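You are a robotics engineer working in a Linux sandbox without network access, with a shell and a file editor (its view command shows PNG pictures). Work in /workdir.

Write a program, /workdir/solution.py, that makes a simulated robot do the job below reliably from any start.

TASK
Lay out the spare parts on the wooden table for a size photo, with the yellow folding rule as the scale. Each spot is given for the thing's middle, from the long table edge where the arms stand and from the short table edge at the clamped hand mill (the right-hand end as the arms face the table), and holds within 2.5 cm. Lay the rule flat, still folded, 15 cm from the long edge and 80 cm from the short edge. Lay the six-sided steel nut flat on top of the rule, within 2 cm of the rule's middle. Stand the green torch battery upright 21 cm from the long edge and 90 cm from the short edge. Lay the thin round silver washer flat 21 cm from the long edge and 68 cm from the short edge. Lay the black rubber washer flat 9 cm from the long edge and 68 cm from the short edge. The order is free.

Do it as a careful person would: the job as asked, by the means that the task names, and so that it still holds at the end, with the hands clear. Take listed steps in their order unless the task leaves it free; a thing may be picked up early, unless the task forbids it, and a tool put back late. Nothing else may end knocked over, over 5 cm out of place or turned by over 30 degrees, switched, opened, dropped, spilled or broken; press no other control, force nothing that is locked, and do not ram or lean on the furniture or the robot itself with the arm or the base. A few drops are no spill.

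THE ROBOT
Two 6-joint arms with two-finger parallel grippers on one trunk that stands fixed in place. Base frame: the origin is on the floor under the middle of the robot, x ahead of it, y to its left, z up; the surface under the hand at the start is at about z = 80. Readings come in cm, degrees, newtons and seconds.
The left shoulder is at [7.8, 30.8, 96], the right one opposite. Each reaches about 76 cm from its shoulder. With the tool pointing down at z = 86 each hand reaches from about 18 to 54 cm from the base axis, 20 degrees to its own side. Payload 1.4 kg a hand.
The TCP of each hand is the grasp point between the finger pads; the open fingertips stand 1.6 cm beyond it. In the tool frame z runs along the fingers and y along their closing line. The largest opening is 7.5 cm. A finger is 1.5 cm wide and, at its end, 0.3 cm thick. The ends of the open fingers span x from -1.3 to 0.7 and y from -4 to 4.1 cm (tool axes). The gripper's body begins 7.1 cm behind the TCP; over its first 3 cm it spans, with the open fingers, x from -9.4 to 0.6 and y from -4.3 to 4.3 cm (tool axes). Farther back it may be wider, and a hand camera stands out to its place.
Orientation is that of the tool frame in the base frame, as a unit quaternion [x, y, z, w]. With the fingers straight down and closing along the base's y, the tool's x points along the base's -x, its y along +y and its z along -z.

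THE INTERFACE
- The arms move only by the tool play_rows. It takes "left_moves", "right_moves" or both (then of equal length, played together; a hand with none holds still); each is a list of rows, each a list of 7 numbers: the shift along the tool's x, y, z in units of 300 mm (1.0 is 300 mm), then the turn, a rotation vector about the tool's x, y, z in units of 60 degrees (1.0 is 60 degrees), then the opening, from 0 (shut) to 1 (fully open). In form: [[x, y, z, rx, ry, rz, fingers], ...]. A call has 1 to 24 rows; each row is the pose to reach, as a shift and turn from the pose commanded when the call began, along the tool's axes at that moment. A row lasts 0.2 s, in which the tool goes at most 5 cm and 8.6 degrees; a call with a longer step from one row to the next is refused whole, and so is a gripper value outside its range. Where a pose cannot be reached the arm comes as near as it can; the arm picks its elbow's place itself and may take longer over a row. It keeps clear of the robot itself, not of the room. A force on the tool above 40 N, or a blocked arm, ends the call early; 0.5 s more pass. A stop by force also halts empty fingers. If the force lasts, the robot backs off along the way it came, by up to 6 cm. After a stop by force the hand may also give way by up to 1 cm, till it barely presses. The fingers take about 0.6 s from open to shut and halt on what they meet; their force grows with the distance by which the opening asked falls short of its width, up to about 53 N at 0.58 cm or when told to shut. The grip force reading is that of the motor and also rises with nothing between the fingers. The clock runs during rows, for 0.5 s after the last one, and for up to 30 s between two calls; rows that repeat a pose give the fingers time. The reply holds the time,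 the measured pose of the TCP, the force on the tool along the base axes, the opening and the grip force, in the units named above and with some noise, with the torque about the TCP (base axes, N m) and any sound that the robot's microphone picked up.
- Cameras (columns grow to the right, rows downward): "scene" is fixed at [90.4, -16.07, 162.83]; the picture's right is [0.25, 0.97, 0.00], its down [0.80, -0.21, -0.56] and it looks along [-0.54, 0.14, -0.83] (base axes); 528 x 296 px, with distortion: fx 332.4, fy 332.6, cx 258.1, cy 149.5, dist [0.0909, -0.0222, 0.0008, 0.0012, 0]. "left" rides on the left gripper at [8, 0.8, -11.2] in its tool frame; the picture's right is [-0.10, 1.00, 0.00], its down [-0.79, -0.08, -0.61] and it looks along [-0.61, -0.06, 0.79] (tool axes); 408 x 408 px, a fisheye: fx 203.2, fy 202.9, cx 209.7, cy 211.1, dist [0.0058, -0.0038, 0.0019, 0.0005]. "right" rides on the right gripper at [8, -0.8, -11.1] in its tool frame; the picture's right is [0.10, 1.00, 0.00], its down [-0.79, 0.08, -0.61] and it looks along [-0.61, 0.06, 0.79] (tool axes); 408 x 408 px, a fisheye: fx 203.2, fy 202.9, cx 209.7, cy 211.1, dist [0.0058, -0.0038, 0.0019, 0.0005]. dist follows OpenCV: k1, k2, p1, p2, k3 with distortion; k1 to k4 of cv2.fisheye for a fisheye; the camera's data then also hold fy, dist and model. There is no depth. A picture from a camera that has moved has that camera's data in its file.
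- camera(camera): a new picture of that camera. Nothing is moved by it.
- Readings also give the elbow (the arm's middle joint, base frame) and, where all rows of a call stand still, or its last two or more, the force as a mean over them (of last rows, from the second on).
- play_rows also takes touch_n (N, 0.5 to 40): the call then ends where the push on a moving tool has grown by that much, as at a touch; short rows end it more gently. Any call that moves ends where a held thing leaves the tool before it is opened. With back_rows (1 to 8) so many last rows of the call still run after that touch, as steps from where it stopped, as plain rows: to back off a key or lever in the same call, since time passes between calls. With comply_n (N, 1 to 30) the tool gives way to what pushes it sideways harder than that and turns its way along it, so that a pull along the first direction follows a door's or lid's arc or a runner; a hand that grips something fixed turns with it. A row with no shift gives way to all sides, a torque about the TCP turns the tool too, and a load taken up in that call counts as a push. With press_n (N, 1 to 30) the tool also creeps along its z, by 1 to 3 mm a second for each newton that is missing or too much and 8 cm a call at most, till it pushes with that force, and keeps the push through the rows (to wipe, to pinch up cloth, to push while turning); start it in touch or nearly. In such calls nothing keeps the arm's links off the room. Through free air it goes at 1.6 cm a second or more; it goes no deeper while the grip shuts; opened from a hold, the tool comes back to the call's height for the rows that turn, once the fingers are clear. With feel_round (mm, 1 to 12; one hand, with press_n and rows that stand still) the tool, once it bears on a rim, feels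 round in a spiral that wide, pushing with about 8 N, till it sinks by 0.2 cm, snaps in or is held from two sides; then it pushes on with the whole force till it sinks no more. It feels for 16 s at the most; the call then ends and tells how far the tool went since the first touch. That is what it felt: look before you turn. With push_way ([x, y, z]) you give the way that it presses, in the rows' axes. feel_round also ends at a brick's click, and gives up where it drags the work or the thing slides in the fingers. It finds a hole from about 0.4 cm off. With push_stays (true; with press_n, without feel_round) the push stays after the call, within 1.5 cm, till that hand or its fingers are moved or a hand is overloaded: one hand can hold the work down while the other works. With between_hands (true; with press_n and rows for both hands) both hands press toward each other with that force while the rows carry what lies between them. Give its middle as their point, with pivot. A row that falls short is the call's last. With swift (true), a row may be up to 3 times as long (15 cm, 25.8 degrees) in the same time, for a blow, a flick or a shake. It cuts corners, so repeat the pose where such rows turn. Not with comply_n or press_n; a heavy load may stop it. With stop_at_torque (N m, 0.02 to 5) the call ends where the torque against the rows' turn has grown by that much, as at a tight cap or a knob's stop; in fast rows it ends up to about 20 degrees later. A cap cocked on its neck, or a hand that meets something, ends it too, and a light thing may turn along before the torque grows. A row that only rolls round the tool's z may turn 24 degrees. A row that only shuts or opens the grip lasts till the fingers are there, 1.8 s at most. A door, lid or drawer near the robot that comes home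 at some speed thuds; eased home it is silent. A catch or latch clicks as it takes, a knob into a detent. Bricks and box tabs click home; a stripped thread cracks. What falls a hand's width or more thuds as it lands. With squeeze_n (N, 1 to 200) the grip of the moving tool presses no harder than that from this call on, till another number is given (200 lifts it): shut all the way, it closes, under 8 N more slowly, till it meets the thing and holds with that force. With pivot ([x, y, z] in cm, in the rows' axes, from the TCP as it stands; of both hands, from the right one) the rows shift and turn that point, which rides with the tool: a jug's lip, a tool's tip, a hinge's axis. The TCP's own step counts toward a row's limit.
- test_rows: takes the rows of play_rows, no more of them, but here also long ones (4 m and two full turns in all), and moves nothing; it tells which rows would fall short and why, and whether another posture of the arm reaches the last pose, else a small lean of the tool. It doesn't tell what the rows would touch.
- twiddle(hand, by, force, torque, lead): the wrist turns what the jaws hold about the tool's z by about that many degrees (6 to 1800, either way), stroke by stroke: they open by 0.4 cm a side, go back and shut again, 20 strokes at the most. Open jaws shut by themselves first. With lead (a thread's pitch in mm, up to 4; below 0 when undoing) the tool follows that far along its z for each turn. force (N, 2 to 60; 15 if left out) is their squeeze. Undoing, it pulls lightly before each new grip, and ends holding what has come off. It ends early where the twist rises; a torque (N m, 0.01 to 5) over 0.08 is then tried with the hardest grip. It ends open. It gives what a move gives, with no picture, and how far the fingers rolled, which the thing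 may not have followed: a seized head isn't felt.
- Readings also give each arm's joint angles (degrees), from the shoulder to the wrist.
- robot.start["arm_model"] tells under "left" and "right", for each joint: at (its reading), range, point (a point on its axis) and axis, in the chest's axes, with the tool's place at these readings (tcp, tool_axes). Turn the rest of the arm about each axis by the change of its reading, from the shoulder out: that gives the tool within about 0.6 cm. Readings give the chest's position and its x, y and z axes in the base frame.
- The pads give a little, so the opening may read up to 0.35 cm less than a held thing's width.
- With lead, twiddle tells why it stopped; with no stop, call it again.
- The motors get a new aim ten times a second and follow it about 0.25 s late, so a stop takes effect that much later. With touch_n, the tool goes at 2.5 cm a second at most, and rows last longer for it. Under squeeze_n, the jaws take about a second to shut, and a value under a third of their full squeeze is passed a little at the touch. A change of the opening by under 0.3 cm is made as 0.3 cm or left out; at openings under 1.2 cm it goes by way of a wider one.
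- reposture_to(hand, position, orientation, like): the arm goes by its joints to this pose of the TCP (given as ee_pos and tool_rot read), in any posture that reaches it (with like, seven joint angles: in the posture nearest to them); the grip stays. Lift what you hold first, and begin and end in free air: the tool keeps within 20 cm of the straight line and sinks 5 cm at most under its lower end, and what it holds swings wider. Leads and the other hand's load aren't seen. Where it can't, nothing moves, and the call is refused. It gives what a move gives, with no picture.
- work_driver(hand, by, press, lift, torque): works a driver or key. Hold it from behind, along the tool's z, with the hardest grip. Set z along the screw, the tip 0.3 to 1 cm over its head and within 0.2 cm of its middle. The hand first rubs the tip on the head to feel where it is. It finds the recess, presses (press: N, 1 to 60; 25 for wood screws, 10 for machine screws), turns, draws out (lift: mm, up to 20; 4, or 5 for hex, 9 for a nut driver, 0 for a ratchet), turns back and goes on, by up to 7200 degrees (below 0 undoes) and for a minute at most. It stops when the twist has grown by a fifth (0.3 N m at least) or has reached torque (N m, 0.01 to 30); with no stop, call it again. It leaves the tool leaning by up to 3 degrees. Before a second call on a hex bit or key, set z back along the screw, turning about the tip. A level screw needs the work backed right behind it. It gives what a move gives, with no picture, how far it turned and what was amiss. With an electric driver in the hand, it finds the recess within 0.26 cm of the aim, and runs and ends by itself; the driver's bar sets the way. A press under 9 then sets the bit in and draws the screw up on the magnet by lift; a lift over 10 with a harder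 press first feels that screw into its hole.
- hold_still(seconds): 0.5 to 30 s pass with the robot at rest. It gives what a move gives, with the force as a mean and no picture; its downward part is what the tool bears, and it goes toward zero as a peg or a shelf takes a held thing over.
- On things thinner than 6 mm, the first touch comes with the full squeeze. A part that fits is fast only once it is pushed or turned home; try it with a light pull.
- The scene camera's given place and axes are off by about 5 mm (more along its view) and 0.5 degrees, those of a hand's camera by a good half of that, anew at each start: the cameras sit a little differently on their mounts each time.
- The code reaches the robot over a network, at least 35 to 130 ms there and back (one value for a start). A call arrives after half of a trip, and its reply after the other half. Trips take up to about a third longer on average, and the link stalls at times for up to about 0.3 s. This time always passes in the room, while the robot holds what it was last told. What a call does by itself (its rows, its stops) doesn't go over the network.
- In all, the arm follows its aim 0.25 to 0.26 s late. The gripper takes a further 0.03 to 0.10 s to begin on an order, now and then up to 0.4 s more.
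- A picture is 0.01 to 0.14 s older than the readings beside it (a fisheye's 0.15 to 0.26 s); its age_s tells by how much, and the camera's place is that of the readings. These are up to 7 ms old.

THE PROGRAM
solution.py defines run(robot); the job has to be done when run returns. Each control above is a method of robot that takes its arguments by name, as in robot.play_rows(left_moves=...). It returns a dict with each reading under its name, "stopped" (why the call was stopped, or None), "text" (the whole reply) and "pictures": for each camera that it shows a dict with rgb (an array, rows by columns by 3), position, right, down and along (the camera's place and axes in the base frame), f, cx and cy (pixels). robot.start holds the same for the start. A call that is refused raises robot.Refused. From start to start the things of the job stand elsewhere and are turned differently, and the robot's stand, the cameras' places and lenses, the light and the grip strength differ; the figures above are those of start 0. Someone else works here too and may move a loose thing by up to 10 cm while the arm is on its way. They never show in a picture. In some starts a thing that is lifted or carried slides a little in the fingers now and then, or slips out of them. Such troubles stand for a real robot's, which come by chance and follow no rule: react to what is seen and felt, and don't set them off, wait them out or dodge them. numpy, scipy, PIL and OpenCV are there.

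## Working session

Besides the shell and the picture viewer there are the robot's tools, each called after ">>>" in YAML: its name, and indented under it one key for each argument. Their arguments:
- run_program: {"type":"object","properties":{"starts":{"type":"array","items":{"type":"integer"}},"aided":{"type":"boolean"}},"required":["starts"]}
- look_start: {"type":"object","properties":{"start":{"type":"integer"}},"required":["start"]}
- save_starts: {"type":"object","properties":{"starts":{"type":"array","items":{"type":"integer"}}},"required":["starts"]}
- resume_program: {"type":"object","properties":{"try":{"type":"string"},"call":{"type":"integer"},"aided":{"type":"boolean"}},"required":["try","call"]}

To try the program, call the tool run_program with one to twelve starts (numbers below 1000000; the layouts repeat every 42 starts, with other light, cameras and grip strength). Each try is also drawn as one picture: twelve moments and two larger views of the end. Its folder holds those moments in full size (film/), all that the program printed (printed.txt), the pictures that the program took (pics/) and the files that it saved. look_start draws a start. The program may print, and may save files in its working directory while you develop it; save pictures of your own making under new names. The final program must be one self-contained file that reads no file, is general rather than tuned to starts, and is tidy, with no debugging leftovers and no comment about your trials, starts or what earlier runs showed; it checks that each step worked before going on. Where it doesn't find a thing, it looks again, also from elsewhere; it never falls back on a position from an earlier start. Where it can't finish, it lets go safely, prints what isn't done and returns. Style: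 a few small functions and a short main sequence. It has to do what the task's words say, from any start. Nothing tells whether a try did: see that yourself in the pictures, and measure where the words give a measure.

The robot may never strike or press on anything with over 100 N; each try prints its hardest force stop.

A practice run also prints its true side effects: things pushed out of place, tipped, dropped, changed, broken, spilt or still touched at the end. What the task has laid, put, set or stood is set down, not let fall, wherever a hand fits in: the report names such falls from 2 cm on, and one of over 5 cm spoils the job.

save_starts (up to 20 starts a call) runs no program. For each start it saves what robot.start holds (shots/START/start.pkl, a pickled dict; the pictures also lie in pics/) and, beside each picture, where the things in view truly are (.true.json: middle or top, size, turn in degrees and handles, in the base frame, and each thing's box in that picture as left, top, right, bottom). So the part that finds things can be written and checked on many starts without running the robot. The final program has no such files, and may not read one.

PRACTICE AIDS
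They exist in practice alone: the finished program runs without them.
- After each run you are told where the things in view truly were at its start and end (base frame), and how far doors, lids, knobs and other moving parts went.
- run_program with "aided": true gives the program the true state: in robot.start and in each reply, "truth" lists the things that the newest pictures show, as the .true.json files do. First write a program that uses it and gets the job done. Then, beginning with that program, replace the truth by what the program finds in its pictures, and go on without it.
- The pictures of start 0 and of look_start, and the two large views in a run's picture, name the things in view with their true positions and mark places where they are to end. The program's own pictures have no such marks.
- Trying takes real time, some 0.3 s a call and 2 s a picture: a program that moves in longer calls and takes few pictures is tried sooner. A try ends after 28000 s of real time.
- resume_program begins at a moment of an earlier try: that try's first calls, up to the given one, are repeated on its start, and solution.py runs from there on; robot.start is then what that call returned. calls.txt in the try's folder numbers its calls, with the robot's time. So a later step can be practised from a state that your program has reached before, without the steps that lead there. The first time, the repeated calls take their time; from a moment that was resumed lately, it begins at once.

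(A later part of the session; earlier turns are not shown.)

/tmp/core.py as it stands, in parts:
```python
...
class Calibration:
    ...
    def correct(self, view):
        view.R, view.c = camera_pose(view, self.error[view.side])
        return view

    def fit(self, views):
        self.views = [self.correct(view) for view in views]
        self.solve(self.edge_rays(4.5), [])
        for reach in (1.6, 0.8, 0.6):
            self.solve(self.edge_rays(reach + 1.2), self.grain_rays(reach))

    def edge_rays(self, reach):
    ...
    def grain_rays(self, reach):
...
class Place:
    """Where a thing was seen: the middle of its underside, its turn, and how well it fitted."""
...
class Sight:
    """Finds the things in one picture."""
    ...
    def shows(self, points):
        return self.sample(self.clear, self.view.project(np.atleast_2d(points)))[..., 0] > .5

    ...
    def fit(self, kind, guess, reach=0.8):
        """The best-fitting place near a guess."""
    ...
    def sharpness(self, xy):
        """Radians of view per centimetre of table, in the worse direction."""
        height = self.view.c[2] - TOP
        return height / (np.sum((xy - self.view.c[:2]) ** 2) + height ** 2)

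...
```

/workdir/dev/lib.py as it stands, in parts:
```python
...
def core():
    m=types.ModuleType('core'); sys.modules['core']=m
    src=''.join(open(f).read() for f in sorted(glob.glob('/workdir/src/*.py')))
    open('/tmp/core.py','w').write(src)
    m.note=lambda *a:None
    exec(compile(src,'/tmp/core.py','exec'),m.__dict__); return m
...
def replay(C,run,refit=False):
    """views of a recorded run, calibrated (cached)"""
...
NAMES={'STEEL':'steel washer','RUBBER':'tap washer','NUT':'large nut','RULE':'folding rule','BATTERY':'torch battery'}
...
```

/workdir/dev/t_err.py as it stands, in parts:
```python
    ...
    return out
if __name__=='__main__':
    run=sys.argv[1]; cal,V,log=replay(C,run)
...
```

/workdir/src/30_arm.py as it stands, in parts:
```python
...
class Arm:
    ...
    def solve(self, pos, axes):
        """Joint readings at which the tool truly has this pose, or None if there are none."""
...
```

>>> run_program:
  starts: [14,11,19,20,21,23,24,25]
  aided: true

```text
start 14: the program ran to its end; ended at 236 s after 178 calls; force stops 0; side effects: none; picture: runs/016_start14/film.png
truly, at the start (base frame, cm): folding rule middle [55.0, 13.0, 80.1], turned 150.0 degrees; work table middle [82.5, -3.0, 40.0], turned 90.0 degrees; large nut middle [49.9, -9.7, 80.4], turned -50.0 degrees; torch battery middle [48.0, 31.9, 83.0], turned 54.0 degrees; steel washer middle [46.8, -34.5, 80.1], turned -109.0 degrees; tap washer middle [59.3, -23.7, 80.2], turned -122.0 degrees; last rule leg middle [55.0, 13.0, 81.5], turned to 0.0 degrees (shut 0.0, open 180.0); fourth rule leg middle [55.0, 13.0, 81.2], turned to 0.0 degrees (shut 0.0, open 180.0); third rule leg middle [55.0, 13.0, 80.8], turned to -0.0 degrees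 (shut 0.0, open 180.0); second rule leg middle [55.0, 13.0, 80.5], turned to -0.0 degrees (shut 0.0, open 180.0); striped table cloth middle [60.9, 64.8, 80.1], its own corners [[76.3, 56.7, 80.1], [76.1, 57.5, 80.3], [46.3, 57.2, 80.2], [46.2, 57.4, 80.1]], 54% lying open
truly, at the end (base frame, cm): folding rule middle [55.1, -2.3, 80.1], turned 179.0 degrees; work table middle [82.5, -3.0, 40.0], turned 90.0 degrees; large nut middle [55.2, -2.1, 82.1], turned -91.0 degrees; torch battery middle [60.7, 8.2, 83.0], turned 17.0 degrees; steel washer middle [61.4, -15.2, 80.1], turned -89.0 degrees; tap washer middle [49.1, -15.2, 80.2], turned -109.0 degrees
truly, parts that move: last rule leg turns from 0 (shut) to 180 (open) degrees: 0 at the start, 0 to 0 on the way, 0 at the end; fourth rule leg turns from 0 (shut) to 180 (open) degrees: 0 at the start, 0 to 0.3 on the way, 0.2 at the end; third rule leg turns from 0 (shut) to 180 (open) degrees: -0 at the start, -0 to 0.9 on the way, 0.9 at the end; second rule leg turns from 0 (shut) to 180 (open) degrees: -0 at the start, -0 to 0.3 on the way, 0 at the end
All five things are in place.

start 11: the program ran to its end; ended at 236 s after 193 calls; force stops 0; side effects: none; picture: runs/016_start11/film.png
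truly, at the start (base frame, cm): folding rule middle [55.0, 13.0, 80.1], turned 150.0 degrees; work table middle [82.5, -3.0, 40.0], turned 90.0 degrees; large nut middle [55.4, -27.8, 80.4], turned 33.0 degrees; torch battery middle [47.0, 27.4, 83.0], turned 176.0 degrees; steel washer middle [55.2, -20.8, 80.1], turned 123.0 degrees; tap washer middle [45.5, -11.3, 80.2], turned 120.0 degrees; striped table cloth middle [60.9, 64.8, 80.1], its own corners [[76.3, 56.7, 80.1], [76.1, 57.5, 80.3], [46.3, 57.2, 80.2], [46.2, 57.4, 80.1]], 54% lying open
truly, at the end (base frame, cm): folding rule middle [54.9, -2.3, 80.1], turned 180.0 degrees; work table middle [82.5, -3.0, 40.0], turned 90.0 degrees; large nut middle [54.8, -2.1, 82.1], turned 53.0 degrees; torch battery middle [60.2, 8.3, 83.0], turned 158.0 degrees; steel washer middle [61.3, -14.7, 80.1], turned 122.0 degrees; tap washer middle [49.0, -14.6, 80.2], turned 117.0 degrees
truly, parts that move: last rule leg turns from 0 (shut) to 180 (open) degrees: 0 at the start, 0 to 0 on the way, 0 at the end; fourth rule leg turns from 0 (shut) to 180 (open) degrees: 0 at the start, 0 to 0 on the way, 0 at the end; third rule leg turns from 0 (shut) to 180 (open) degrees: -0 at the start, -0 to -0 on the way, 0 at the end; second rule leg turns from 0 (shut) to 180 (open) degrees: -0 at the start, -0 to -0 on the way, 0 at the end
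All five things are in place.

start 19: the program ran to its end; ended at 244 s after 191 calls; force stops 0; side effects: none; picture: runs/016_start19/film.png
truly, at the start (base frame, cm): folding rule middle [50.0, 13.0, 80.1], turned 150.0 degrees; work table middle [77.5, -3.0, 40.0], turned 90.0 degrees; large nut middle [62.0, -14.9, 80.4], turned 10.0 degrees; torch battery middle [41.2, 32.3, 83.0], turned -140.0 degrees; steel washer middle [52.2, -33.7, 80.1], turned 138.0 degrees; tap washer middle [46.4, -18.7, 80.2], turned -117.0 degrees; striped table cloth middle [55.9, 64.8, 80.1], its own corners [[71.3, 56.7, 80.1], [71.1, 57.5, 80.3], [41.3, 57.2, 80.2], [41.2, 57.4, 80.1]], 54% lying open; last rule leg middle [50.0, 13.0, 81.5], turned to 0.0 degrees (shut 0.0, open 180.0); fourth rule leg middle [50.0, 13.0, 81.2], turned to 0.0 degrees (shut 0.0, open 180.0); third rule leg middle [50.0, 13.0, 80.8], turned to -0.0 degrees (shut 0.0, open 180.0); second rule leg middle [50.0, 13.0, 80.5], turned to -0.0 degrees (shut 0.0, open 180.0)
truly, at the end (base frame, cm): folding rule middle [50.4, -2.8, 80.1], turned 180.0 degrees; work table middle [77.5, -3.0, 40.0], turned 90.0 degrees; large nut middle [50.6, -2.8, 82.1], turned -28.0 degrees; torch battery middle [55.5, 7.5, 83.0], turned -169.0 degrees; steel washer middle [56.1, -14.9, 80.1], turned 159.0 degrees; tap washer middle [44.3, -14.9, 80.2], turned -84.0 degrees; last rule leg middle [50.4, -2.8, 81.5], turned to 0.0 degrees (shut 0.0, open 180.0); fourth rule leg middle [50.4, -2.8, 81.2], turned to 0.0 degrees (shut 0.0, open 180.0); third rule leg middle [50.4, -2.8, 80.8], turned to 0.0 degrees (shut 0.0, open 180.0); second rule leg middle [50.4, -2.8, 80.5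], turned to 0.0 degrees (shut 0.0, open 180.0); yellow dishcloth middle [68.3, 33.9, 81.9], its own corners [[64.0, 23.9, 80.1], [71.6, 33.8, 80.1], [67.3, 43.8, 80.1], [73.2, 32.0, 83.5]], 37% lying open; water jug middle [50.7, -70.9, 88.5], turned -70.0 degrees
truly, parts that move: last rule leg turns from 0 (shut) to 180 (open) degrees: 0 at the start, 0 to 0 on the way, 0 at the end; fourth rule leg turns from 0 (shut) to 180 (open) degrees: 0 at the start, 0 to 0 on the way, 0 at the end; third rule leg turns from 0 (shut) to 180 (open) degrees: -0 at the start, -0 to -0 on the way, 0 at the end; second rule leg turns from 0 (shut) to 180 (open) degrees: -0 at the start, -0 to -0 on the way, 0 at the end
All five things are in place.

start 20: the program ran to its end; ended at 218 s after 177 calls; force stops 0; side effects: none; picture: runs/016_start20/film.png
truly, at the start (base frame, cm): folding rule middle [50.0, 8.0, 80.1], turned 150.0 degrees; work table middle [77.5, -8.0, 40.0], turned 90.0 degrees; large nut middle [48.5, -22.5, 80.4], turned 116.0 degrees; torch battery middle [44.3, 25.6, 83.0], turned -145.0 degrees; steel washer middle [53.0, -28.5, 80.1], turned 124.0 degrees; tap washer middle [46.0, -32.3, 80.2], turned 68.0 degrees; last rule leg middle [50.0, 8.0, 81.5], turned to 0.0 degrees (shut 0.0, open 180.0); fourth rule leg middle [50.0, 8.0, 81.2], turned to 0.0 degrees (shut 0.0, open 180.0); third rule leg middle [50.0, 8.0, 80.8], turned to -0.0 degrees (shut 0.0, open 180.0); second rule leg middle [50.0, 8.0, 80.5], turned to -0.0 degrees (shut 0.0, open 180.0); yellow dishcloth middle [68.3, 28.9, 81.9], its own corners [[64.0, 18.9, 80.1], [71.6, 28.8, 80.1], [67.3, 38.8, 80.1], [73.2, 27.0, 83.5]], 37% lying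 open; striped table cloth middle [55.9, 59.8, 80.1], its own corners [[71.4, 51.7, 80.1], [71.1, 52.5, 80.3], [41.3, 52.2, 80.2], [41.2, 52.4, 80.1]], 54% lying open
truly, at the end (base frame, cm): folding rule middle [50.2, -8.4, 80.1], turned 165.0 degrees; work table middle [77.5, -8.0, 40.0], turned 90.0 degrees; large nut middle [50.2, -8.2, 82.1], turned 114.0 degrees; torch battery middle [55.2, 2.6, 83.0], turned -173.0 degrees; steel washer middle [56.5, -20.3, 80.1], turned 133.0 degrees; tap washer middle [44.3, -20.2, 80.2], turned 116.0 degrees; last rule leg middle [50.2, -8.4, 81.5], turned to 0.0 degrees (shut 0.0, open 180.0); fourth rule leg middle [50.2, -8.4, 81.2], turned to 0.0 degrees (shut 0.0, open 180.0); third rule leg middle [50.2, -8.4, 80.8], turned to 0.0 degrees (shut 0.0, open 180.0); second rule leg middle [50.2, -8.4, 80.5], turned to 0.0 degrees (shut 0.0, open 180.0); striped table cloth middle [55.9, 59.8, 80.1], its own corners [[71.4, 51.7, 80.1], [71.1, 52.5, 80.3], [41.3, 52.2, 80.2], [41.2, 52.4, 80.1]], 54% lying open; yellow dishcloth middle [68.3, 28.9, 81.9], its own corners [[64.0, 18.9, 80.1], [71.6, 28.8, 80.1], [67.3, 38.8, 80.1], [73.2, 27.0, 83.5]], 37% lying open
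truly, parts that move: last rule leg turns from 0 (shut) to 180 (open) degrees: 0 at the start, 0 to 0 on the way, 0 at the end; fourth rule leg turns from 0 (shut) to 180 (open) degrees: 0 at the start, 0 to 0 on the way, 0 at the end; third rule leg turns from 0 (shut) to 180 (open) degrees: -0 at the start, -0 to -0 on the way, 0 at the end; second rule leg turns from 0 (shut) to 180 (open) degrees: -0 at the start, -0 to -0 on the way, 0 at the end
All five things are in place.

start 21: the program ran to its end; ended at 249 s after 189 calls; force stops 0; side effects: none; picture: runs/016_start21/film.png
truly, at the start (base frame, cm): folding rule middle [45.0, 13.0, 80.1], turned 150.0 degrees; work table middle [72.5, -3.0, 40.0], turned 90.0 degrees; large nut middle [49.9, -17.2, 80.4], turned 14.0 degrees; torch battery middle [54.2, 22.9, 83.0], turned 141.0 degrees; steel washer middle [33.4, -31.9, 80.1], turned 14.0 degrees; tap washer middle [35.7, -11.4, 80.2], turned -86.0 degrees; striped table cloth middle [50.9, 64.8, 80.1], its own corners [[66.3, 56.7, 80.1], [66.1, 57.5, 80.3], [36.3, 57.2, 80.2], [36.2, 57.4, 80.1]], 54% lying open; last rule leg middle [45.0, 13.0, 81.5], turned to 0.0 degrees (shut 0.0, open 180.0); fourth rule leg middle [45.0, 13.0, 81.2], turned to 0.0 degrees (shut 0.0, open 180.0); third rule leg middle [45.0, 13.0, 80.8], turned to -0.0 degrees (shut 0.0, open 180.0); second rule leg middle [45.0, 13.0, 80.5], turned to -0.0 degrees (shut 0.0, open 180.0); yellow dishcloth middle [63.3, 33.9, 81.9], its own corners [[59.0, 23.9, 80.1], [66.6, 33.8, 80.1], [62.3, 43.8, 80.1], [68.2, 32.0, 83.5]], 37% lying open
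truly, at the end (base frame, cm): folding rule middle [45.5, -3.3, 80.1], turned 180.0 degrees; work table middle [72.5, -3.0, 40.0], turned 90.0 degrees; large nut middle [45.1, -3.4, 82.1], turned -11.0 degrees; torch battery middle [50.7, 7.1, 83.0], turned 123.0 degrees; steel washer middle [51.3, -15.1, 80.1], turned 22.0 degrees; tap washer middle [39.4, -14.7, 80.2], turned -88.0 degrees; yellow dishcloth middle [63.3, 33.9, 81.9], its own corners [[59.0, 23.9, 80.1], [66.6, 33.8, 80.1], [62.3, 43.8, 80.1], [68.2, 32.0, 83.5]], 37% lying open; last rule leg middle [45.5, -3.3, 81.5], turned to 0.0 degrees (shut 0.0, open 180.0); fourth rule leg middle [45.5, -3.3, 81.2], turned to 0.0 degrees (shut 0.0, open 180.0); third rule leg middle [45.5, -3.3, 80.8], turned to 0.0 degrees (shut 0.0, open 180.0); second rule leg middle [45.5, -3.3, 80.5], turned to 0.0 degrees (shut 0.0, open 180.0); water jug middle [45.7, -70.9, 88.5], turned -70.0 degrees; half lime middle [67.0, -33.0, 80.9], turned 90.0 degrees; striped table cloth middle [50.9, 64.8, 80.1], its own corners [[66.3, 56.7, 80.1], [66.1, 57.5, 80.3], [36.3, 57.2, 80.2], [36.2, 57.4, 80.1]], 54% lying open; half lime middle [67.0, -38.0, 80.9], turned 90.0 degrees; spoon middle [65.0, -50.0, 80.3], turned -170.0 degrees
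truly, parts that move: last rule leg turns from 0 (shut) to 180 (open) degrees: 0 at the start, 0 to 0 on the way, 0 at the end; fourth rule leg turns from 0 (shut) to 180 (open) degrees: 0 at the start, 0 to 0 on the way, 0 at the end; third rule leg turns from 0 (shut) to 180 (open) degrees: -0 at the start, -0 to -0 on the way, 0 at the end; second rule leg turns from 0 (shut) to 180 (open) degrees: -0 at the start, -0 to -0 on the way, 0 at the end
All five things are in place.

start 23: the program ran to its end; ended at 216 s after 174 calls; force stops 0; side effects: none; picture: runs/016_start23/film.png
truly, at the start (base frame, cm): folding rule middle [45.0, 13.0, 80.1], turned 150.0 degrees; work table middle [72.5, -3.0, 40.0], turned 90.0 degrees; large nut middle [44.1, -29.3, 80.4], turned 96.0 degrees; torch battery middle [58.9, 18.2, 83.0], turned 9.0 degrees; steel washer middle [49.2, -34.2, 80.1], turned 4.0 degrees; tap washer middle [38.9, -33.7, 80.2], turned -50.0 degrees; last rule leg middle [45.0, 13.0, 81.5], turned to 0.0 degrees (shut 0.0, open 180.0); striped table cloth middle [50.9, 64.8, 80.1], its own corners [[66.4, 56.7, 80.1], [66.1, 57.5, 80.3], [36.3, 57.2, 80.2], [36.2, 57.4, 80.1]], 54% lying open; fourth rule leg middle [45.0, 13.0, 81.2], turned to 0.0 degrees (shut 0.0, open 180.0); third rule leg middle [45.0, 13.0, 80.8], turned to -0.0 degrees (shut 0.0, open 180.0); second rule leg middle [45.0, 13.0, 80.5], turned to -0.0 degrees (shut 0.0, open 180.0); yellow dishcloth middle [63.3, 33.9, 81.9], its own corners [[59.0, 23.9, 80.1], [66.6, 33.8, 80.1], [62.3, 43.8, 80.1], [68.2, 32.0, 83.5]], 37% lying open; half lime middle [67.0, -33.0, 80.9], turned 90.0 degrees; half lime middle [67.0, -38.0, 80.9],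 turned 90.0 degrees; flat bread roll middle [68.9, -9.3, 82.3]
truly, at the end (base frame, cm): folding rule middle [45.5, -2.2, 80.1], turned 180.0 degrees; work table middle [72.5, -3.0, 40.0], turned 90.0 degrees; large nut middle [45.3, -2.3, 82.1], turned 75.0 degrees; torch battery middle [50.2, 8.3, 83.0], turned -4.0 degrees; steel washer middle [51.3, -15.2, 80.1], turned 15.0 degrees; tap washer middle [39.4, -15.1, 80.2], turned -18.0 degrees; yellow dishcloth middle [63.3, 33.9, 81.9], its own corners [[59.0, 23.9, 80.1], [66.6, 33.8, 80.1], [62.3, 43.8, 80.1], [68.2, 32.0, 83.5]], 37% lying open; last rule leg middle [45.5, -2.2, 81.5], turned to 0.0 degrees (shut 0.0, open 180.0); fourth rule leg middle [45.5, -2.2, 81.2], turned to 0.0 degrees (shut 0.0, open 180.0); third rule leg middle [45.5, -2.2, 80.8], turned to 0.0 degrees (shut 0.0, open 180.0); second rule leg middle [45.5, -2.2, 80.5], turned to 0.0 degrees (shut 0.0, open 180.0); water jug middle [45.7, -71.0, 88.5], turned -70.0 degrees; striped table cloth middle [50.9, 64.8, 80.1], its own corners [[66.4, 56.7, 80.1], [66.1, 57.5, 80.3], [36.3, 57.2, 80.2], [36.2, 57.4, 80.1]], 54% lying open; half lime middle [67.0, -33.0, 80.9], turned 90.0 degrees; half lime middle [67.0, -38.0, 80.9], turned 90.0 degrees; spoon middle [65.0, -50.0, 80.3], turned -170.0 degrees
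truly, parts that move: last rule leg turns from 0 (shut) to 180 (open) degrees: 0 at the start, 0 to 0 on the way, 0 at the end; fourth rule leg turns from 0 (shut) to 180 (open) degrees: 0 at the start, 0 to 0 on the way, 0 at the end; third rule leg turns from 0 (shut) to 180 (open) degrees: -0 at the start, -0 to -0 on the way, 0 at the end; second rule leg turns from 0 (shut) to 180 (open) degrees: -0 at the start, -0 to -0 on the way, 0 at the end
All five things are in place.

start 24: the program ran to its end; ended at 225 s after 173 calls; force stops 0; side effects: none; picture: runs/016_start24/film.png
truly, at the start (base frame, cm): folding rule middle [45.0, 13.0, 80.1], turned 150.0 degrees; work table middle [72.5, -3.0, 40.0], turned 90.0 degrees; large nut middle [36.7, -20.3, 80.4], turned 104.0 degrees; torch battery middle [60.7, 19.4, 83.0], turned -82.0 degrees; steel washer middle [33.6, -25.2, 80.1], turned -125.0 degrees; tap washer middle [34.7, -9.0, 80.2], turned 24.0 degrees; striped table cloth middle [50.9, 64.8, 80.1], its own corners [[66.3, 56.7, 80.1], [66.1, 57.5, 80.3], [36.3, 57.2, 80.2], [36.2, 57.4, 80.1]], 54% lying open; last rule leg middle [45.0, 13.0, 81.5], turned to 0.0 degrees (shut 0.0, open 180.0); fourth rule leg middle [45.0, 13.0, 81.2], turned to 0.0 degrees (shut 0.0, open 180.0); third rule leg middle [45.0, 13.0, 80.8], turned to -0.0 degrees (shut 0.0, open 180.0); second rule leg middle [45.0, 13.0, 80.5], turned to -0.0 degrees (shut 0.0, open 180.0); yellow dishcloth middle [63.3, 33.9, 81.9], its own corners [[59.0, 23.9, 80.1], [66.6, 33.8, 80.1], [62.3, 43.8, 80.1], [68.2, 32.0, 83.5]], 37% lying open
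truly, at the end (base frame, cm): folding rule middle [45.5, -3.3, 80.1], turned 180.0 degrees; work table middle [72.5, -3.0, 40.0], turned 90.0 degrees; large nut middle [45.2, -3.5, 82.1], turned 79.0 degrees; torch battery middle [50.9, 6.9, 83.0], turned -98.0 degrees; steel washer middle [51.0, -15.2, 80.1], turned -120.0 degrees; tap washer middle [39.2, -14.9, 80.2], turned 13.0 degrees; yellow dishcloth middle [63.3, 33.9, 81.9], its own corners [[59.0, 23.9, 80.1], [66.6, 33.8, 80.1], [62.3, 43.8, 80.1], [68.2, 32.0, 83.5]], 37% lying open; last rule leg middle [45.5, -3.3, 81.5], turned to 0.0 degrees (shut 0.0, open 180.0); fourth rule leg middle [45.5, -3.3, 81.2], turned to 0.0 degrees (shut 0.0, open 180.0); third rule leg middle [45.5, -3.3, 80.8], turned to 0.0 degrees (shut 0.0, open 180.0); second rule leg middle [45.5, -3.3, 80.5], turned to 0.0 degrees (shut 0.0, open 180.0); water jug middle [45.7, -70.9, 88.5], turned -70.0 degrees; half lime middle [67.0, -33.0, 80.9], turned 90.0 degrees; striped table cloth middle [50.9, 64.8, 80.1], its own corners [[66.3, 56.7, 80.1], [66.1, 57.5, 80.3], [36.3, 57.2, 80.2], [36.2, 57.4, 80.1]], 54% lying open; half lime middle [67.0, -38.0, 80.9], turned 90.0 degrees; spoon middle [65.0, -50.0, 80.3], turned -170.0 degrees
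truly, parts that move: last rule leg turns from 0 (shut) to 180 (open) degrees: 0 at the start, 0 to 0 on the way, 0 at the end; fourth rule leg turns from 0 (shut) to 180 (open) degrees: 0 at the start, 0 to 0 on the way, 0 at the end; third rule leg turns from 0 (shut) to 180 (open) degrees: -0 at the start, -0 to -0 on the way, 0 at the end; second rule leg turns from 0 (shut) to 180 (open) degrees: -0 at the start, -0 to -0 on the way, 0 at the end
All five things are in place.

start 25: the program ran to its end; ended at 241 s after 190 calls; force stops 0; side effects: none; picture: runs/016_start25/film.png
truly, at the start (base frame, cm): folding rule middle [45.0, 18.0, 80.1], turned 150.0 degrees; work table middle [72.5, 2.0, 40.0], turned 90.0 degrees; large nut middle [47.9, -20.8, 80.4], turned 138.0 degrees; torch battery middle [49.6, 36.1, 83.0], turned 135.0 degrees; steel washer middle [36.1, -17.7, 80.1], turned 24.0 degrees; tap washer middle [35.2, -3.3, 80.2], turned 9.0 degrees; last rule leg middle [45.0, 18.0, 81.5], turned to 0.0 degrees (shut 0.0, open 180.0); fourth rule leg middle [45.0, 18.0, 81.2], turned to 0.0 degrees (shut 0.0, open 180.0); third rule leg middle [45.0, 18.0, 80.8], turned to -0.0 degrees (shut 0.0, open 180.0); second rule leg middle [45.0, 18.0, 80.5], turned to -0.0 degrees (shut 0.0, open 180.0); striped table cloth middle [50.9, 69.8, 80.1], its own corners [[66.4, 61.7, 80.1], [66.1, 62.5, 80.3], [36.3, 62.2, 80.2], [36.2, 62.4, 80.1]], 54% lying open; yellow dishcloth middle [63.3, 38.9, 81.9], its own corners [[59.0, 28.9, 80.1], [66.6, 38.8, 80.1], [62.3, 48.8, 80.1], [68.2, 37.0, 83.5]], 37% lying open
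truly, at the end (base frame, cm): folding rule middle [45.5, 2.0, 80.1], turned 180.0 degrees; work table middle [72.5, 2.0, 40.0], turned 90.0 degrees; large nut middle [45.2, 2.0, 82.1], turned 130.0 degrees; torch battery middle [50.9, 12.3, 83.0], turned 105.0 degrees; steel washer middle [50.9, -9.9, 80.1], turned 23.0 degrees; tap washer middle [38.8, -9.9, 80.2], turned 4.0 degrees; water jug middle [45.7, -66.0, 88.5], turned -70.0 degrees; yellow dishcloth middle [63.3, 38.9, 81.9], its own corners [[59.0, 28.9, 80.1], [66.6, 38.8, 80.1], [62.3, 48.8, 80.1], [68.2, 37.0, 83.5]], 37% lying open; last rule leg middle [45.5, 2.0, 81.5], turned to 0.0 degrees (shut 0.0, open 180.0); fourth rule leg middle [45.5, 2.0, 81.2], turned to 0.0 degrees (shut 0.0, open 180.0); third rule leg middle [45.5, 2.0, 80.8], turned to 0.0 degrees (shut 0.0, open 180.0); second rule leg middle [45.5, 2.0, 80.5], turned to 0.0 degrees (shut 0.0, open 180.0); spoon middle [65.0, -45.0, 80.3], turned -170.0 degrees; half lime middle [67.0, -33.0, 80.9], turned 90.0 degrees; half lime middle [67.0, -28.0, 80.9], turned 90.0 degrees; teaspoon middle [65.0, 17.0, 80.3], turned 170.0 degrees
truly, parts that move: last rule leg turns from 0 (shut) to 180 (open) degrees: 0 at the start, 0 to 0 on the way, 0 at the end; fourth rule leg turns from 0 (shut) to 180 (open) degrees: 0 at the start, 0 to 0 on the way, 0 at the end; third rule leg turns from 0 (shut) to 180 (open) degrees: -0 at the start, -0 to -0 on the way, 0 at the end; second rule leg turns from 0 (shut) to 180 (open) degrees: -0 at the start, -0 to -0 on the way, 0 at the end
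All five things are in place.
```

```bash
cd /workdir/dev; python events.py 016; grep -h "^survey" ../runs/016*/notes.txt | cut -c1-55; python t_tcp.py 016 | tail -12
```

```text
016_start11 194 OK  [0.7 1.5 0.4 0.4 0.2] fan 0.0 | 68:moved steel washer [7.  1.7 0. ] tilt 0 | 69:moved steel washer [1.2 0.3 0. ] tilt 0 | 117:slide folding rule [0.2 1.1 0.7] tilt 2 open 1.55 | 122:slide folding rule [-0.5 -0.4 -0.4] tilt 1 open 1.55
016_start14 179 OK  [0.7 1.2 0.4 0.2 0.2] fan 0.9 | 104:slide folding rule [0.7 0.1 1.2] tilt 0 open 1.63 | 106:slide folding rule [0.5 1.5 0.8] tilt 2 open 1.52 | 107:slide folding rule [-0.8 -0.5 -0.5] tilt 0 open 1.52 | 128:slide torch battery [1.5 0.6 1.4] tilt 1 open 3.07
016_start19 192 OK  [0.4 0.7 0.1 0.3 0.2] fan 0.0 | 44:moved tap washer [-1.7 -6.2  0. ] tilt 0 | 45:moved tap washer [-0.7 -2.4  0. ] tilt 0
016_start20 178 OK  [0.4 1.  0.6 0.4 0.2] fan 0.0 | 105:slide folding rule [-0.2  0.6  0.5] tilt 1 open 1.57 | 128:slide torch battery [0.6 0.2 1.2] tilt 0 open 3.07 | 131:slide torch battery [0.8 0.4 0.1] tilt 0 open 3.07
016_start21 190 OK  [0.6 0.3 0.3 0.5 0.4] fan 0.0 | 
016_start23 175 OK  [0.9 1.5 0.4 0.4 0.2] fan 0.0 | 55:slide tap washer [ 0.4 -0.8  0.1] tilt 3 open 1.67 | 80:slide steel washer [ 0.3 -0.9  0.2] tilt 2 open 2.21 | 151:slide large nut [-0.3 -0.7  0.2] tilt 0 open 1.84
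016_start24 174 OK  [0.6 0.1 0.2 0.2 0.4] fan 0.0 | 80:slide steel washer [-0.1 -0.7  0.2] tilt 0 open 2.2 | 152:slide large nut [-0.6 -0.6  0.1] tilt 0 open 1.84
016_start25 191 OK  [0.5 0.3 0.1 0.2 0.3] fan 0.0 | 41:moved tap washer [0.9 1.9 0. ] tilt 0 | 42:moved tap washer [3.1 6.4 0. ] tilt 0 | 65:slide tap washer [-0.6  0.6 -0.1] tilt 2 open 1.66 | 90:slide steel washer [ 1.5 -0.3  0.9] tilt 3 open 2.21 | 91:slide steel washer [-1.1 -0.  -0.8] tilt 1 open 2.21 | 168:slide large nut [-0.1 -1.1  0.2] tilt 0 open 1.59
survey [ 40.21 -82.43] {'left': 143, 'right': 125} ('fo
survey [ 39.9 -83.1] {'left': 127, 'right': 252} ('fold
survey [ 35.12 -82.84] {'left': 129, 'right': 308} ('fo
survey [ 35.31 -88.4 ] {'left': 103, 'right': 255} ('fo
survey [ 30.18 -83.1 ] {'left': 127, 'right': 363} ('fo
survey [ 30.15 -82.84] {'left': 131, 'right': 365} ('fo
survey [ 29.78 -83.08] {'left': 133, 'right': 360} ('fo
survey [ 29.93 -77.47] {'left': 137, 'right': 334} ('fo
016_start11 rtap +0.0/-0.2 rtap -0.1/-0.2 rste -0.2/-0.2 rste -0.3/-0.3 lfol +0.5/+0.3 lfol +1.2/+0.4 ltor +0.2/+0.2 ltor +0.5/+0.2 rlar -0.1/-0.2 rlar -0.3/-0.3
016_start14 rtap -0.0/-0.1 rtap +0.1/-0.2 rste +0.1/+0.0 rste -0.0/-0.2 lfol +0.9/+0.7 lfol +2.1/+1.1 ltor +0.2/+0.5 ltor +1.3/+0.8 rlar +0.3/-0.1 rlar +0.0/-0.2
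016_start19 rtap +0.1/+0.2 rtap +0.0/-0.1 rste -0.0/+0.2 rste +0.0/+0.1 lfol -0.2/+0.0 lfol -0.3/+0.1 ltor +0.2/-0.3 ltor -0.2/-0.0 rlar +0.1/+0.3 rfol +0.1/-0.1
016_start20 rtap +0.0/+0.3 rtap +0.1/+0.2 rste +0.1/+0.4 rste -0.1/+0.1 lfol +0.8/+0.1 lfol +1.3/+0.2 ltor +0.3/-0.0 ltor +0.8/+0.1 rlar -0.0/+0.2 rlar -0.1/+0.0
016_start21 rtap -0.8/+0.0 rtap -0.5/+0.3 lfol +0.1/+0.0 lfol -0.0/-0.0 ltor -0.1/-0.2 ltor +0.1/-0.0 rlar -0.4/+0.1 rlar -0.6/+0.0 rste -0.1/+0.2 rste -0.4/+0.1
016_start23 rtap +0.2/-0.1 rtap -0.6/-0.3 rste +0.3/+0.1 rste -0.6/-0.3 lfol +0.2/+0.5 lfol +0.4/+0.7 ltor -0.1/+0.3 ltor +0.1/+0.4 rlar -0.0/-0.1 rlar -1.0/-0.4
016_start24 rtap -0.5/-0.2 rtap -0.2/+0.0 rste +0.1/+0.2 rste -0.6/+0.1 lfol +0.1/+0.1 lfol +0.1/-0.1 ltor -0.1/-0.3 ltor +0.1/+0.0 rlar -0.2/-0.0 rlar -0.8/+0.0
016_start25 rtap -1.8/-0.5 rtap -1.2/-0.3 rste -0.9/-0.3 rste -1.1/-0.3 lfol +0.1/-0.4 lfol +0.5/-0.4 ltor -0.1/-0.8 ltor +0.4/-0.3 rlar -0.7/-0.4 rlar -1.8/-0.5
0 [0.57 0.23] [1.85 0.55]
1 [0.63 0.4 ] [2.07 1.08]
```

```bash
cd /workdir/dev; python t_err.py 016_start23 x | grep -v "^[0-9]* right" & python t_err.py 016_start11 x > /tmp/a.txt; wait; grep -v "^[0-9]* right" /tmp/a.txt
```

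```text
[0.15 0.16] {'left': array([-0.33,  0.47, -0.08,  0.56, -0.  ,  0.92,  0.16, -0.62,  0.44, -0.08,  0.26,  0.17,  0.09,  0.33, -0.46]), 'right': array([-0.57,  0.15,  0.05,  2.61, -0.76,  3.11,  1.11,  0.04,  0.01, -0.34,  0.05, -0.07,  0.23, -0.07,  0.06])}
0 left [ 29.  42. 102.] lean 1
26 left [39. 36. 97.] lean 10
29 left [51. 25. 94.] lean 25 foldi[-0.03 -0.8 ] torch[ 0.6  -1.07]
32 left [35. 20. 94.] lean 0 foldi[-0.16 -1.03]
35 left [43.  8. 93.] lean 15 foldi[-0.33 -0.83]
38 left [34.  2. 97.] lean 5 foldi[-0.17 -0.67]
93 left [45. 13. 88.] lean 14 foldi[-0.4  -0.77]
96 left [45. 13. 84.] lean 14 foldi[-0.43 -0.76]
113 left [45. -3. 87.] lean 13 steel[ 0.2 -1. ] tap[-0.03 -1.03] foldi[-0.27 -0.79]
117 left [58. 18. 92.] lean 24 torch[ 0.3 -0.7]
120 left [59. 18. 89.] lean 23 torch[ 0.4 -0.6]
134 left [51.  8. 91.] lean 22 foldi[-0.23 -0.97] torch[ 0.3  -0.93]
173 left [55.  6. 92.] lean 35 large[-0.04 -0.87] foldi[ 0.03 -0.9 ]
[(('l0', 'r22'), 1), (('r0', 'l26'), 5), (('r0', 'l29'), 1), (('r0', 'l32'), 15), (('r0', 'l35'), 7), (('r0', 'l38'), 11), (('r10', 'l32'), 3), (('r10', 'l35'), 8), (('r10', 'l38'), 7), (('r13', 'l35'), 2), (('r13', 'l38'), 7), (('r16', 'l32'), 2), (('r16', 'l35'), 4), (('r16', 'l38'), 6), (('r19', 'l26'), 2), (('r19', 'l29'), 5), (('r19', 'l32'), 15), (('r19', 'l35'), 17), (('r19', 'l38'), 17), (('r22', 'l26'), 7), (('r22', 'l29'), 1), (('r22', 'l32'), 13), (('r22', 'l35'), 10), (('r22', 'l38'), 14), (('r4', 'l32'), 3), (('r4', 'l35'), 3), (('r4', 'l38'), 3), (('r7', 'l35'), 2), (('r7', 'l38'), 4)]
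0 left [ 29.  42. 102.] lean 1
26 left [39. 36. 97.] lean 10
29 left [51. 25. 94.] lean 25 foldi[-0.04 -0.36] torch[ 0.54 -0.54]
32 left [35. 20. 94.] lean 0 foldi[-0.07 -0.37]
35 left [43.  8. 93.] lean 15 foldi[-0.3 -0.2]
38 left [34.  2. 97.] lean 5 foldi[-0.14 -0.1 ]
[0.21 0.57] {'left': array([ 0.44,  0.71, -0.05,  3.28,  1.05,  0.15,  1.4 , -0.1 ,  0.47, -0.09,  0.12,  0.08,  0.09, -0.1 , -0.29]), 'right': array([-0.77,  0.31, -0.11,  0.12, -2.44,  1.25,  0.12, -0.09,  0.28, -0.26, -0.03, -0.12,  0.32, -0.15,  0.37])}
0 left [ 28.  44. 101.] lean 1
26 left [50. 36. 97.] lean 10
29 left [59. 25. 94.] lean 25 foldi[ 0.06 -1.03]
32 left [45. 20. 94.] lean 1 foldi[-0.23 -1.06]
35 left [51. 10. 93.] lean 15 foldi[-0.13 -1.03] torch[ 0.1 -0.6]
38 left [42.  4. 95.] lean 5 foldi[-0.07 -0.73] torch[ 0.07 -0.24]
106 left [54. 13. 89.] lean 32 foldi[ 0.   -1.17]
109 left [55. 12. 85.] lean 33 foldi[ 0.17 -1.23]
126 left [54. -3. 87.] lean 30 tap[ 0.33 -1.63] foldi[ 0.53 -1.09]
130 left [47. 28. 92.] lean 33 torch[ 0.67 -0.74]
133 left [48. 27. 89.] lean 34 torch[ 0.73 -0.77]
150 left [60.  8. 91.] lean 33 foldi[ 0.5  -1.37] torch[ 0.73 -1.26]
192 left [61.  7. 93.] lean 39 large[ 0.13 -1.37] foldi[ 0.46 -1.36] torch[ 0.57 -1.23]
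[(('r10', 'l35'), 1), (('r10', 'l38'), 1), (('r13', 'l38'), 1), (('r19', 'l26'), 1), (('r19', 'l32'), 1), (('r19', 'l35'), 1), (('r19', 'l38'), 1), (('r22', 'l35'), 1), (('r22', 'l38'), 2)]
0 left [ 28.  44. 101.] lean 1
26 left [50. 36. 97.] lean 10
29 left [59. 25. 94.] lean 25 foldi[-0.07 -1.  ]
32 left [45. 20. 94.] lean 1 foldi[-0.07 -1.03]
35 left [51. 10. 93.] lean 15 foldi[-0.23 -0.93] torch[ 0.  -0.5]
38 left [42.  4. 95.] lean 5 foldi[-0.06 -0.83] torch[ 0.13 -0.34]
```

```bash
cd /workdir/dev; cat > t_conv.py <<'E'
from lib import *
import time
C=core()
def setup(run):
    cal,V,log=replay(C,run); tb=[t for t in log[0][2]['truth'] if t['name']=='work table'][0]['centre']; tc=np.array([tb[0]-42.5,tb[1]-80])
    return cal,V,log,tc,{t['name']:t for t in log[0][2]['truth']}
def bias(cal,V,T,tc):
    o={'left':[],'right':[]}
    for v in V:
        s=C.Sight(v)
        for k,n in NAMES.items():
            k=getattr(C,k); xy=np.array(T[n]['centre'][:2])
            if s.sharpness(xy)>.018 and s.shows(np.r_[xy,80.5])[0]:
                p=s.fit(k,C.Place(xy,T[n]['yaw']),1.6)
                if p.score>.55: o[v.side].append(p.xy-xy-[cal.edge_x-tc[0],0])
    return np.median(o['left'],0),np.median(o['right'],0)
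if __name__=='__main__':
  ls=C.least_squares
  def spy(*a,**k):
      if TIGHT: k.update(ftol=1e-5,max_nfev=60,x_scale='jac')
      r=ls(*a,**k); print('   nfev',r.nfev,'cost',round(r.cost,1),end=' '); return r
  C.least_squares=spy
  for TIGHT in (0,1):
    cal,V,log,tc,T=setup(sys.argv[1]); V=V[:14]; cal.error={s:np.zeros(15) for s in cal.error}; cal.edge_x=tc[0]+.5
    cal.views=[cal.correct(v) for v in V]; cal.solve(cal.edge_rays(4.5),[]); print(bias(cal,V,T,tc))
    for reach in (1.6,.8,.6,.6,.6,1.6,.8):
        t=time.time(); m=cal.grain_rays(reach); cal.solve(cal.edge_rays(reach+1.2),m); print(reach,len(m),bias(cal,V,T,tc),round(time.time()-t),flush=True)
E
python t_conv.py 016_start23 > /tmp/a.txt & python t_conv.py 016_start11 > /tmp/b.txt; wait; cat /tmp/a.txt /tmp/b.txt
```

```text
   nfev 8 cost 92.1 (array([ 0.19, -0.81]), array([0.  , 0.05]))
   nfev 7 cost 657.0 1.6 568 (array([-0.11, -0.8 ]), array([-0.24,  0.26])) 8
   nfev 6 cost 473.9 0.8 606 (array([-0.1 , -0.77]), array([-0.23,  0.2 ])) 8
   nfev 9 cost 316.9 0.6 522 (array([-0.07, -0.74]), array([-0.21,  0.13])) 11
   nfev 9 cost 323.6 0.6 532 (array([-0.05, -0.73]), array([-0.22,  0.1 ])) 10
   nfev 9 cost 319.6 0.6 528 (array([-0.08, -0.63]), array([-0.21,  0.07])) 8
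   nfev 7 cost 834.0 1.6 752 (array([-0.14, -0.15]), array([-0.24, -0.23])) 8
   nfev 8 cost 553.4 0.8 788 (array([-0.11, -0.13]), array([-0.21, -0.27])) 8
   nfev 13 cost 92.1 (array([ 0.19, -0.81]), array([0.  , 0.05]))
   nfev 8 cost 656.1 1.6 568 (array([-0.08, -0.77]), array([-0.24,  0.26])) 8
   nfev 7 cost 473.8 0.8 606 (array([-0.1 , -0.74]), array([-0.23,  0.2 ])) 7
   nfev 11 cost 315.9 0.6 520 (array([-0.04, -0.76]), array([-0.21,  0.13])) 14
   nfev 11 cost 322.1 0.6 530 (array([-0.05, -0.73]), array([-0.22,  0.1 ])) 17
   nfev 12 cost 318.4 0.6 526 (array([-0.08, -0.63]), array([-0.21,  0.07])) 7
   nfev 8 cost 834.8 1.6 753 (array([-0.14, -0.15]), array([-0.24, -0.23])) 7
   nfev 16 cost 558.4 0.8 788 (array([-0.11, -0.15]), array([-0.21, -0.27])) 18
   nfev 9 cost 78.1 (array([ 0.12, -0.57]), array([-0.13,  0.3 ]))
   nfev 7 cost 408.0 1.6 312 (array([-0.06, -0.52]), array([-0.18,  0.37])) 8
   nfev 8 cost 263.8 0.8 297 (array([-0.06, -0.4 ]), array([-0.18,  0.3 ])) 9
   nfev 9 cost 209.0 0.6 279 (array([-0.06, -0.4 ]), array([-0.2,  0.3])) 10
   nfev 8 cost 203.7 0.6 277 (array([-0.06, -0.41]), array([-0.21,  0.3 ])) 7
   nfev 8 cost 202.1 0.6 275 (array([-0.06, -0.42]), array([-0.19,  0.3 ])) 7
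   nfev 10 cost 422.9 1.6 392 (array([-0.07,  0.18]), array([-0.19, -0.13])) 8
   nfev 9 cost 297.7 0.8 362 (array([-0.07,  0.2 ]), array([-0.17, -0.12])) 9
   nfev 10 cost 78.1 (array([ 0.12, -0.57]), array([-0.13,  0.3 ]))
   nfev 9 cost 407.9 1.6 312 (array([-0.06, -0.54]), array([-0.18,  0.37])) 7
   nfev 10 cost 258.1 0.8 295 (array([-0.06, -0.42]), array([-0.18,  0.33])) 12
   nfev 11 cost 205.0 0.6 275 (array([-0.06, -0.4 ]), array([-0.18,  0.29])) 11
   nfev 10 cost 204.5 0.6 279 (array([-0.06, -0.41]), array([-0.21,  0.3 ])) 16
   nfev 11 cost 203.0 0.6 276 (array([-0.06, -0.42]), array([-0.21,  0.3 ])) 8
   nfev 10 cost 425.8 1.6 394 (array([-0.07,  0.2 ]), array([-0.19, -0.15])) 11
   nfev 10 cost 296.8 0.8 361 (array([-0.08,  0.2 ]), array([-0.17, -0.15])) 10
```

```bash
cd /workdir/dev; cat > t_conv2.py <<'E'
from t_conv import *
sched=eval(sys.argv[1])
for run in sys.argv[2:]:
    cal,V,log,tc,T=setup(run); V=V[:14]; cal.error={s:np.zeros(15) for s in cal.error}; cal.edge_x=tc[0]+.5
    cal.views=[cal.correct(v) for v in V]; cal.solve(cal.edge_rays(4.5),[]); out=[]
    for reach in sched:
        m=cal.grain_rays(reach); cal.solve(cal.edge_rays(min(reach,1.6)+1.2),m); l,r=bias(cal,V,T,tc)
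        out.append(f"{reach}: {len(m)}/{sum(V[a].side!=V[b].side for a,b,*_ in m)} {(l-r)[1]:+.2f}")
    print(run,' | '.join(out),l,r,flush=True)
E
R="016_start11 016_start14 016_start23 016_start25 016_start20 016_start19 016_start21 016_start24"
export OMP_NUM_THREADS=1 OPENBLAS_NUM_THREADS=1; python t_conv2.py "(1.6,.8,2.4,1.6,.8)" $R > /tmp/a.txt & python t_conv2.py "(1.6,1.6,1.6,1.6,.8)" $R > /tmp/b.txt; wait; cat /tmp/a.txt /tmp/b.txt
```

```text
016_start11 1.6: 312/18 -0.88 | 0.8: 297/14 -0.70 | 2.4: 376/109 +0.27 | 1.6: 376/97 +0.31 | 0.8: 362/85 +0.32 [-0.07  0.2 ] [-0.17 -0.12]
016_start14 1.6: 384/9 -1.23 | 0.8: 422/22 -1.00 | 2.4: 478/101 +0.43 | 1.6: 487/109 +0.38 | 0.8: 519/113 +0.40 [-0.14 -0.03] [-0.17 -0.43]
016_start23 1.6: 568/34 -1.06 | 0.8: 606/41 -0.94 | 2.4: 770/229 +0.07 | 1.6: 771/224 +0.05 | 0.8: 783/213 +0.13 [-0.12 -0.13] [-0.21 -0.27]
016_start25 1.6: 605/105 +0.10 | 0.8: 717/195 +0.15 | 2.4: 687/214 +0.19 | 1.6: 701/200 +0.16 | 0.8: 717/195 +0.16 [-0.11  0.43] [-0.21  0.27]
016_start20 1.6: 463/57 -0.13 | 0.8: 531/140 +0.05 | 2.4: 552/139 +0.02 | 1.6: 562/152 +0.01 | 0.8: 525/140 +0.08 [-0.13 -0.13] [-0.22 -0.21]
016_start19 1.6: 603/157 +0.12 | 0.8: 588/150 +0.15 | 2.4: 599/147 +0.06 | 1.6: 604/156 +0.10 | 0.8: 589/149 +0.14 [-0.08  0.1 ] [-0.19 -0.04]
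016_start21 1.6: 699/175 +0.12 | 0.8: 683/154 +0.20 | 2.4: 691/175 +0.08 | 1.6: 715/181 +0.13 | 0.8: 677/149 +0.20 [-0.2  0.1] [-0.21 -0.1 ]
016_start24 1.6: 649/135 +0.06 | 0.8: 701/195 +0.11 | 2.4: 708/194 +0.01 | 1.6: 729/196 +0.02 | 0.8: 696/195 +0.11 [-0.11  0.  ] [-0.23 -0.1 ]
016_start11 1.6: 312/18 -0.88 | 1.6: 393/97 +0.28 | 1.6: 381/99 +0.31 | 1.6: 376/99 +0.32 | 0.8: 363/88 +0.32 [-0.07  0.18] [-0.17 -0.13]
016_start14 1.6: 384/9 -1.23 | 1.6: 396/19 -0.04 | 1.6: 497/113 +0.38 | 1.6: 493/110 +0.37 | 0.8: 517/113 +0.40 [-0.14 -0.03] [-0.17 -0.43]
016_start23 1.6: 568/34 -1.06 | 1.6: 754/213 +0.07 | 1.6: 773/226 +0.05 | 1.6: 773/226 +0.07 | 0.8: 785/214 +0.15 [-0.12 -0.12] [-0.21 -0.27]
016_start25 1.6: 605/105 +0.10 | 1.6: 713/212 +0.16 | 1.6: 699/201 +0.16 | 1.6: 700/200 +0.16 | 0.8: 717/195 +0.17 [-0.12  0.44] [-0.22  0.27]
016_start20 1.6: 463/57 -0.13 | 1.6: 561/152 +0.01 | 1.6: 555/148 +0.01 | 1.6: 561/153 +0.01 | 0.8: 528/141 +0.10 [-0.13 -0.13] [-0.22 -0.23]
016_start19 1.6: 603/157 +0.12 | 1.6: 603/155 +0.10 | 1.6: 604/155 +0.10 | 1.6: 604/155 +0.10 | 0.8: 588/148 +0.15 [-0.08  0.11] [-0.19 -0.04]
016_start21 1.6: 699/175 +0.12 | 1.6: 717/182 +0.13 | 1.6: 717/182 +0.13 | 1.6: 716/182 +0.13 | 0.8: 681/152 +0.20 [-0.19  0.1 ] [-0.2 -0.1]
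016_start24 1.6: 649/135 +0.06 | 1.6: 727/197 +0.02 | 1.6: 729/196 +0.04 | 1.6: 731/196 +0.02 | 0.8: 695/195 +0.12 [-0.11  0.02] [-0.23 -0.1 ]
```

```bash
cd /workdir/dev; export OMP_NUM_THREADS=1 OPENBLAS_NUM_THREADS=1; python t_conv2.py "(1.6,3.2,1.6,.8)" 016_start11 016_start14 016_start23 016_start25 016_start20 012_start3 012_start4 012_start8 009_start16 > /tmp/a.txt & python t_conv2.py "(1.6,3.2,1.6,.8)" 013_start7 013_start10 013_start13 013_start15 013_start17 013_start18 012_start9 009_start5 009_start1 > /tmp/b.txt; wait; cat /tmp/a.txt /tmp/b.txt
```

```text
016_start11 1.6: 312/18 -0.88 | 3.2: 346/95 +0.24 | 1.6: 379/96 +0.32 | 0.8: 364/85 +0.30 [-0.07  0.18] [-0.17 -0.12]
016_start14 1.6: 384/9 -1.23 | 3.2: 482/106 +0.37 | 1.6: 494/111 +0.38 | 0.8: 517/113 +0.40 [-0.14 -0.03] [-0.17 -0.43]
016_start23 1.6: 568/34 -1.06 | 3.2: 689/206 +0.12 | 1.6: 773/226 +0.06 | 0.8: 783/213 +0.13 [-0.11 -0.13] [-0.21 -0.27]
016_start25 1.6: 605/105 +0.10 | 3.2: 648/199 +0.18 | 1.6: 694/200 +0.16 | 0.8: 717/195 +0.15 [-0.11  0.42] [-0.21  0.27]
016_start20 1.6: 463/57 -0.13 | 3.2: 520/139 +0.03 | 1.6: 559/152 -0.01 | 0.8: 530/141 +0.10 [-0.13 -0.13] [-0.2  -0.23]
012_start3 1.6: 597/174 +0.26 | 3.2: 521/174 +0.26 | 1.6: 609/181 +0.23 | 0.8: 613/177 +0.23 [-0.05  0.1 ] [-0.23 -0.13]
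012_start4 1.6: 685/203 +0.18 | 3.2: 618/197 +0.17 | 1.6: 694/202 +0.17 | 0.8: 646/188 +0.19 [-0.07 -0.11] [-0.2 -0.3]
012_start8 1.6: 465/27 -0.99 | 3.2: 534/158 +0.27 | 1.6: 619/171 +0.24 | 0.8: 667/183 +0.23 [-0.09  0.1 ] [-0.19 -0.13]
009_start16 1.6: 539/31 -1.05 | 3.2: 624/189 +0.23 | 1.6: 717/203 +0.23 | 0.8: 720/191 +0.35 [-0.09  0.18] [-0.21 -0.17]
013_start7 1.6: 725/164 +0.01 | 3.2: 724/199 +0.02 | 1.6: 732/192 +0.03 | 0.8: 740/184 +0.02 [-0.18 -0.01] [-0.25 -0.03]
013_start10 1.6: 596/118 +0.14 | 3.2: 584/168 +0.18 | 1.6: 653/181 +0.20 | 0.8: 662/181 +0.14 [-0.12 -0.23] [-0.19 -0.37]
013_start13 1.6: 389/33 +0.10 | 3.2: 446/122 +0.22 | 1.6: 499/115 +0.24 | 0.8: 461/109 +0.32 [-0.04  0.19] [-0.14 -0.13]
013_start15 1.6: 679/174 +0.07 | 3.2: 600/165 +0.10 | 1.6: 695/188 +0.07 | 0.8: 671/167 +0.20 [-0.17 -0.17] [-0.21 -0.37]
013_start17 1.6: 404/39 -0.35 | 3.2: 506/172 +0.33 | 1.6: 529/158 +0.31 | 0.8: 567/155 +0.43 [-0.05  0.06] [-0.2  -0.37]
013_start18 1.6: 528/127 +0.05 | 3.2: 577/184 +0.04 | 1.6: 585/171 +0.03 | 0.8: 576/165 +0.08 [-0.16 -0.18] [-0.3  -0.27]
012_start9 1.6: 538/117 +0.17 | 3.2: 580/189 +0.21 | 1.6: 597/178 +0.19 | 0.8: 620/177 +0.21 [-0.15  0.04] [-0.2  -0.16]
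009_start5 1.6: 635/165 +0.19 | 3.2: 643/186 +0.16 | 1.6: 656/190 +0.20 | 0.8: 678/188 +0.24 [-0.12  0.27] [-0.22  0.03]
009_start1 1.6: 544/52 -0.08 | 3.2: 594/164 +0.00 | 1.6: 684/180 -0.03 | 0.8: 681/165 -0.03 [-0.13 -0.26] [-0.27 -0.23]
```

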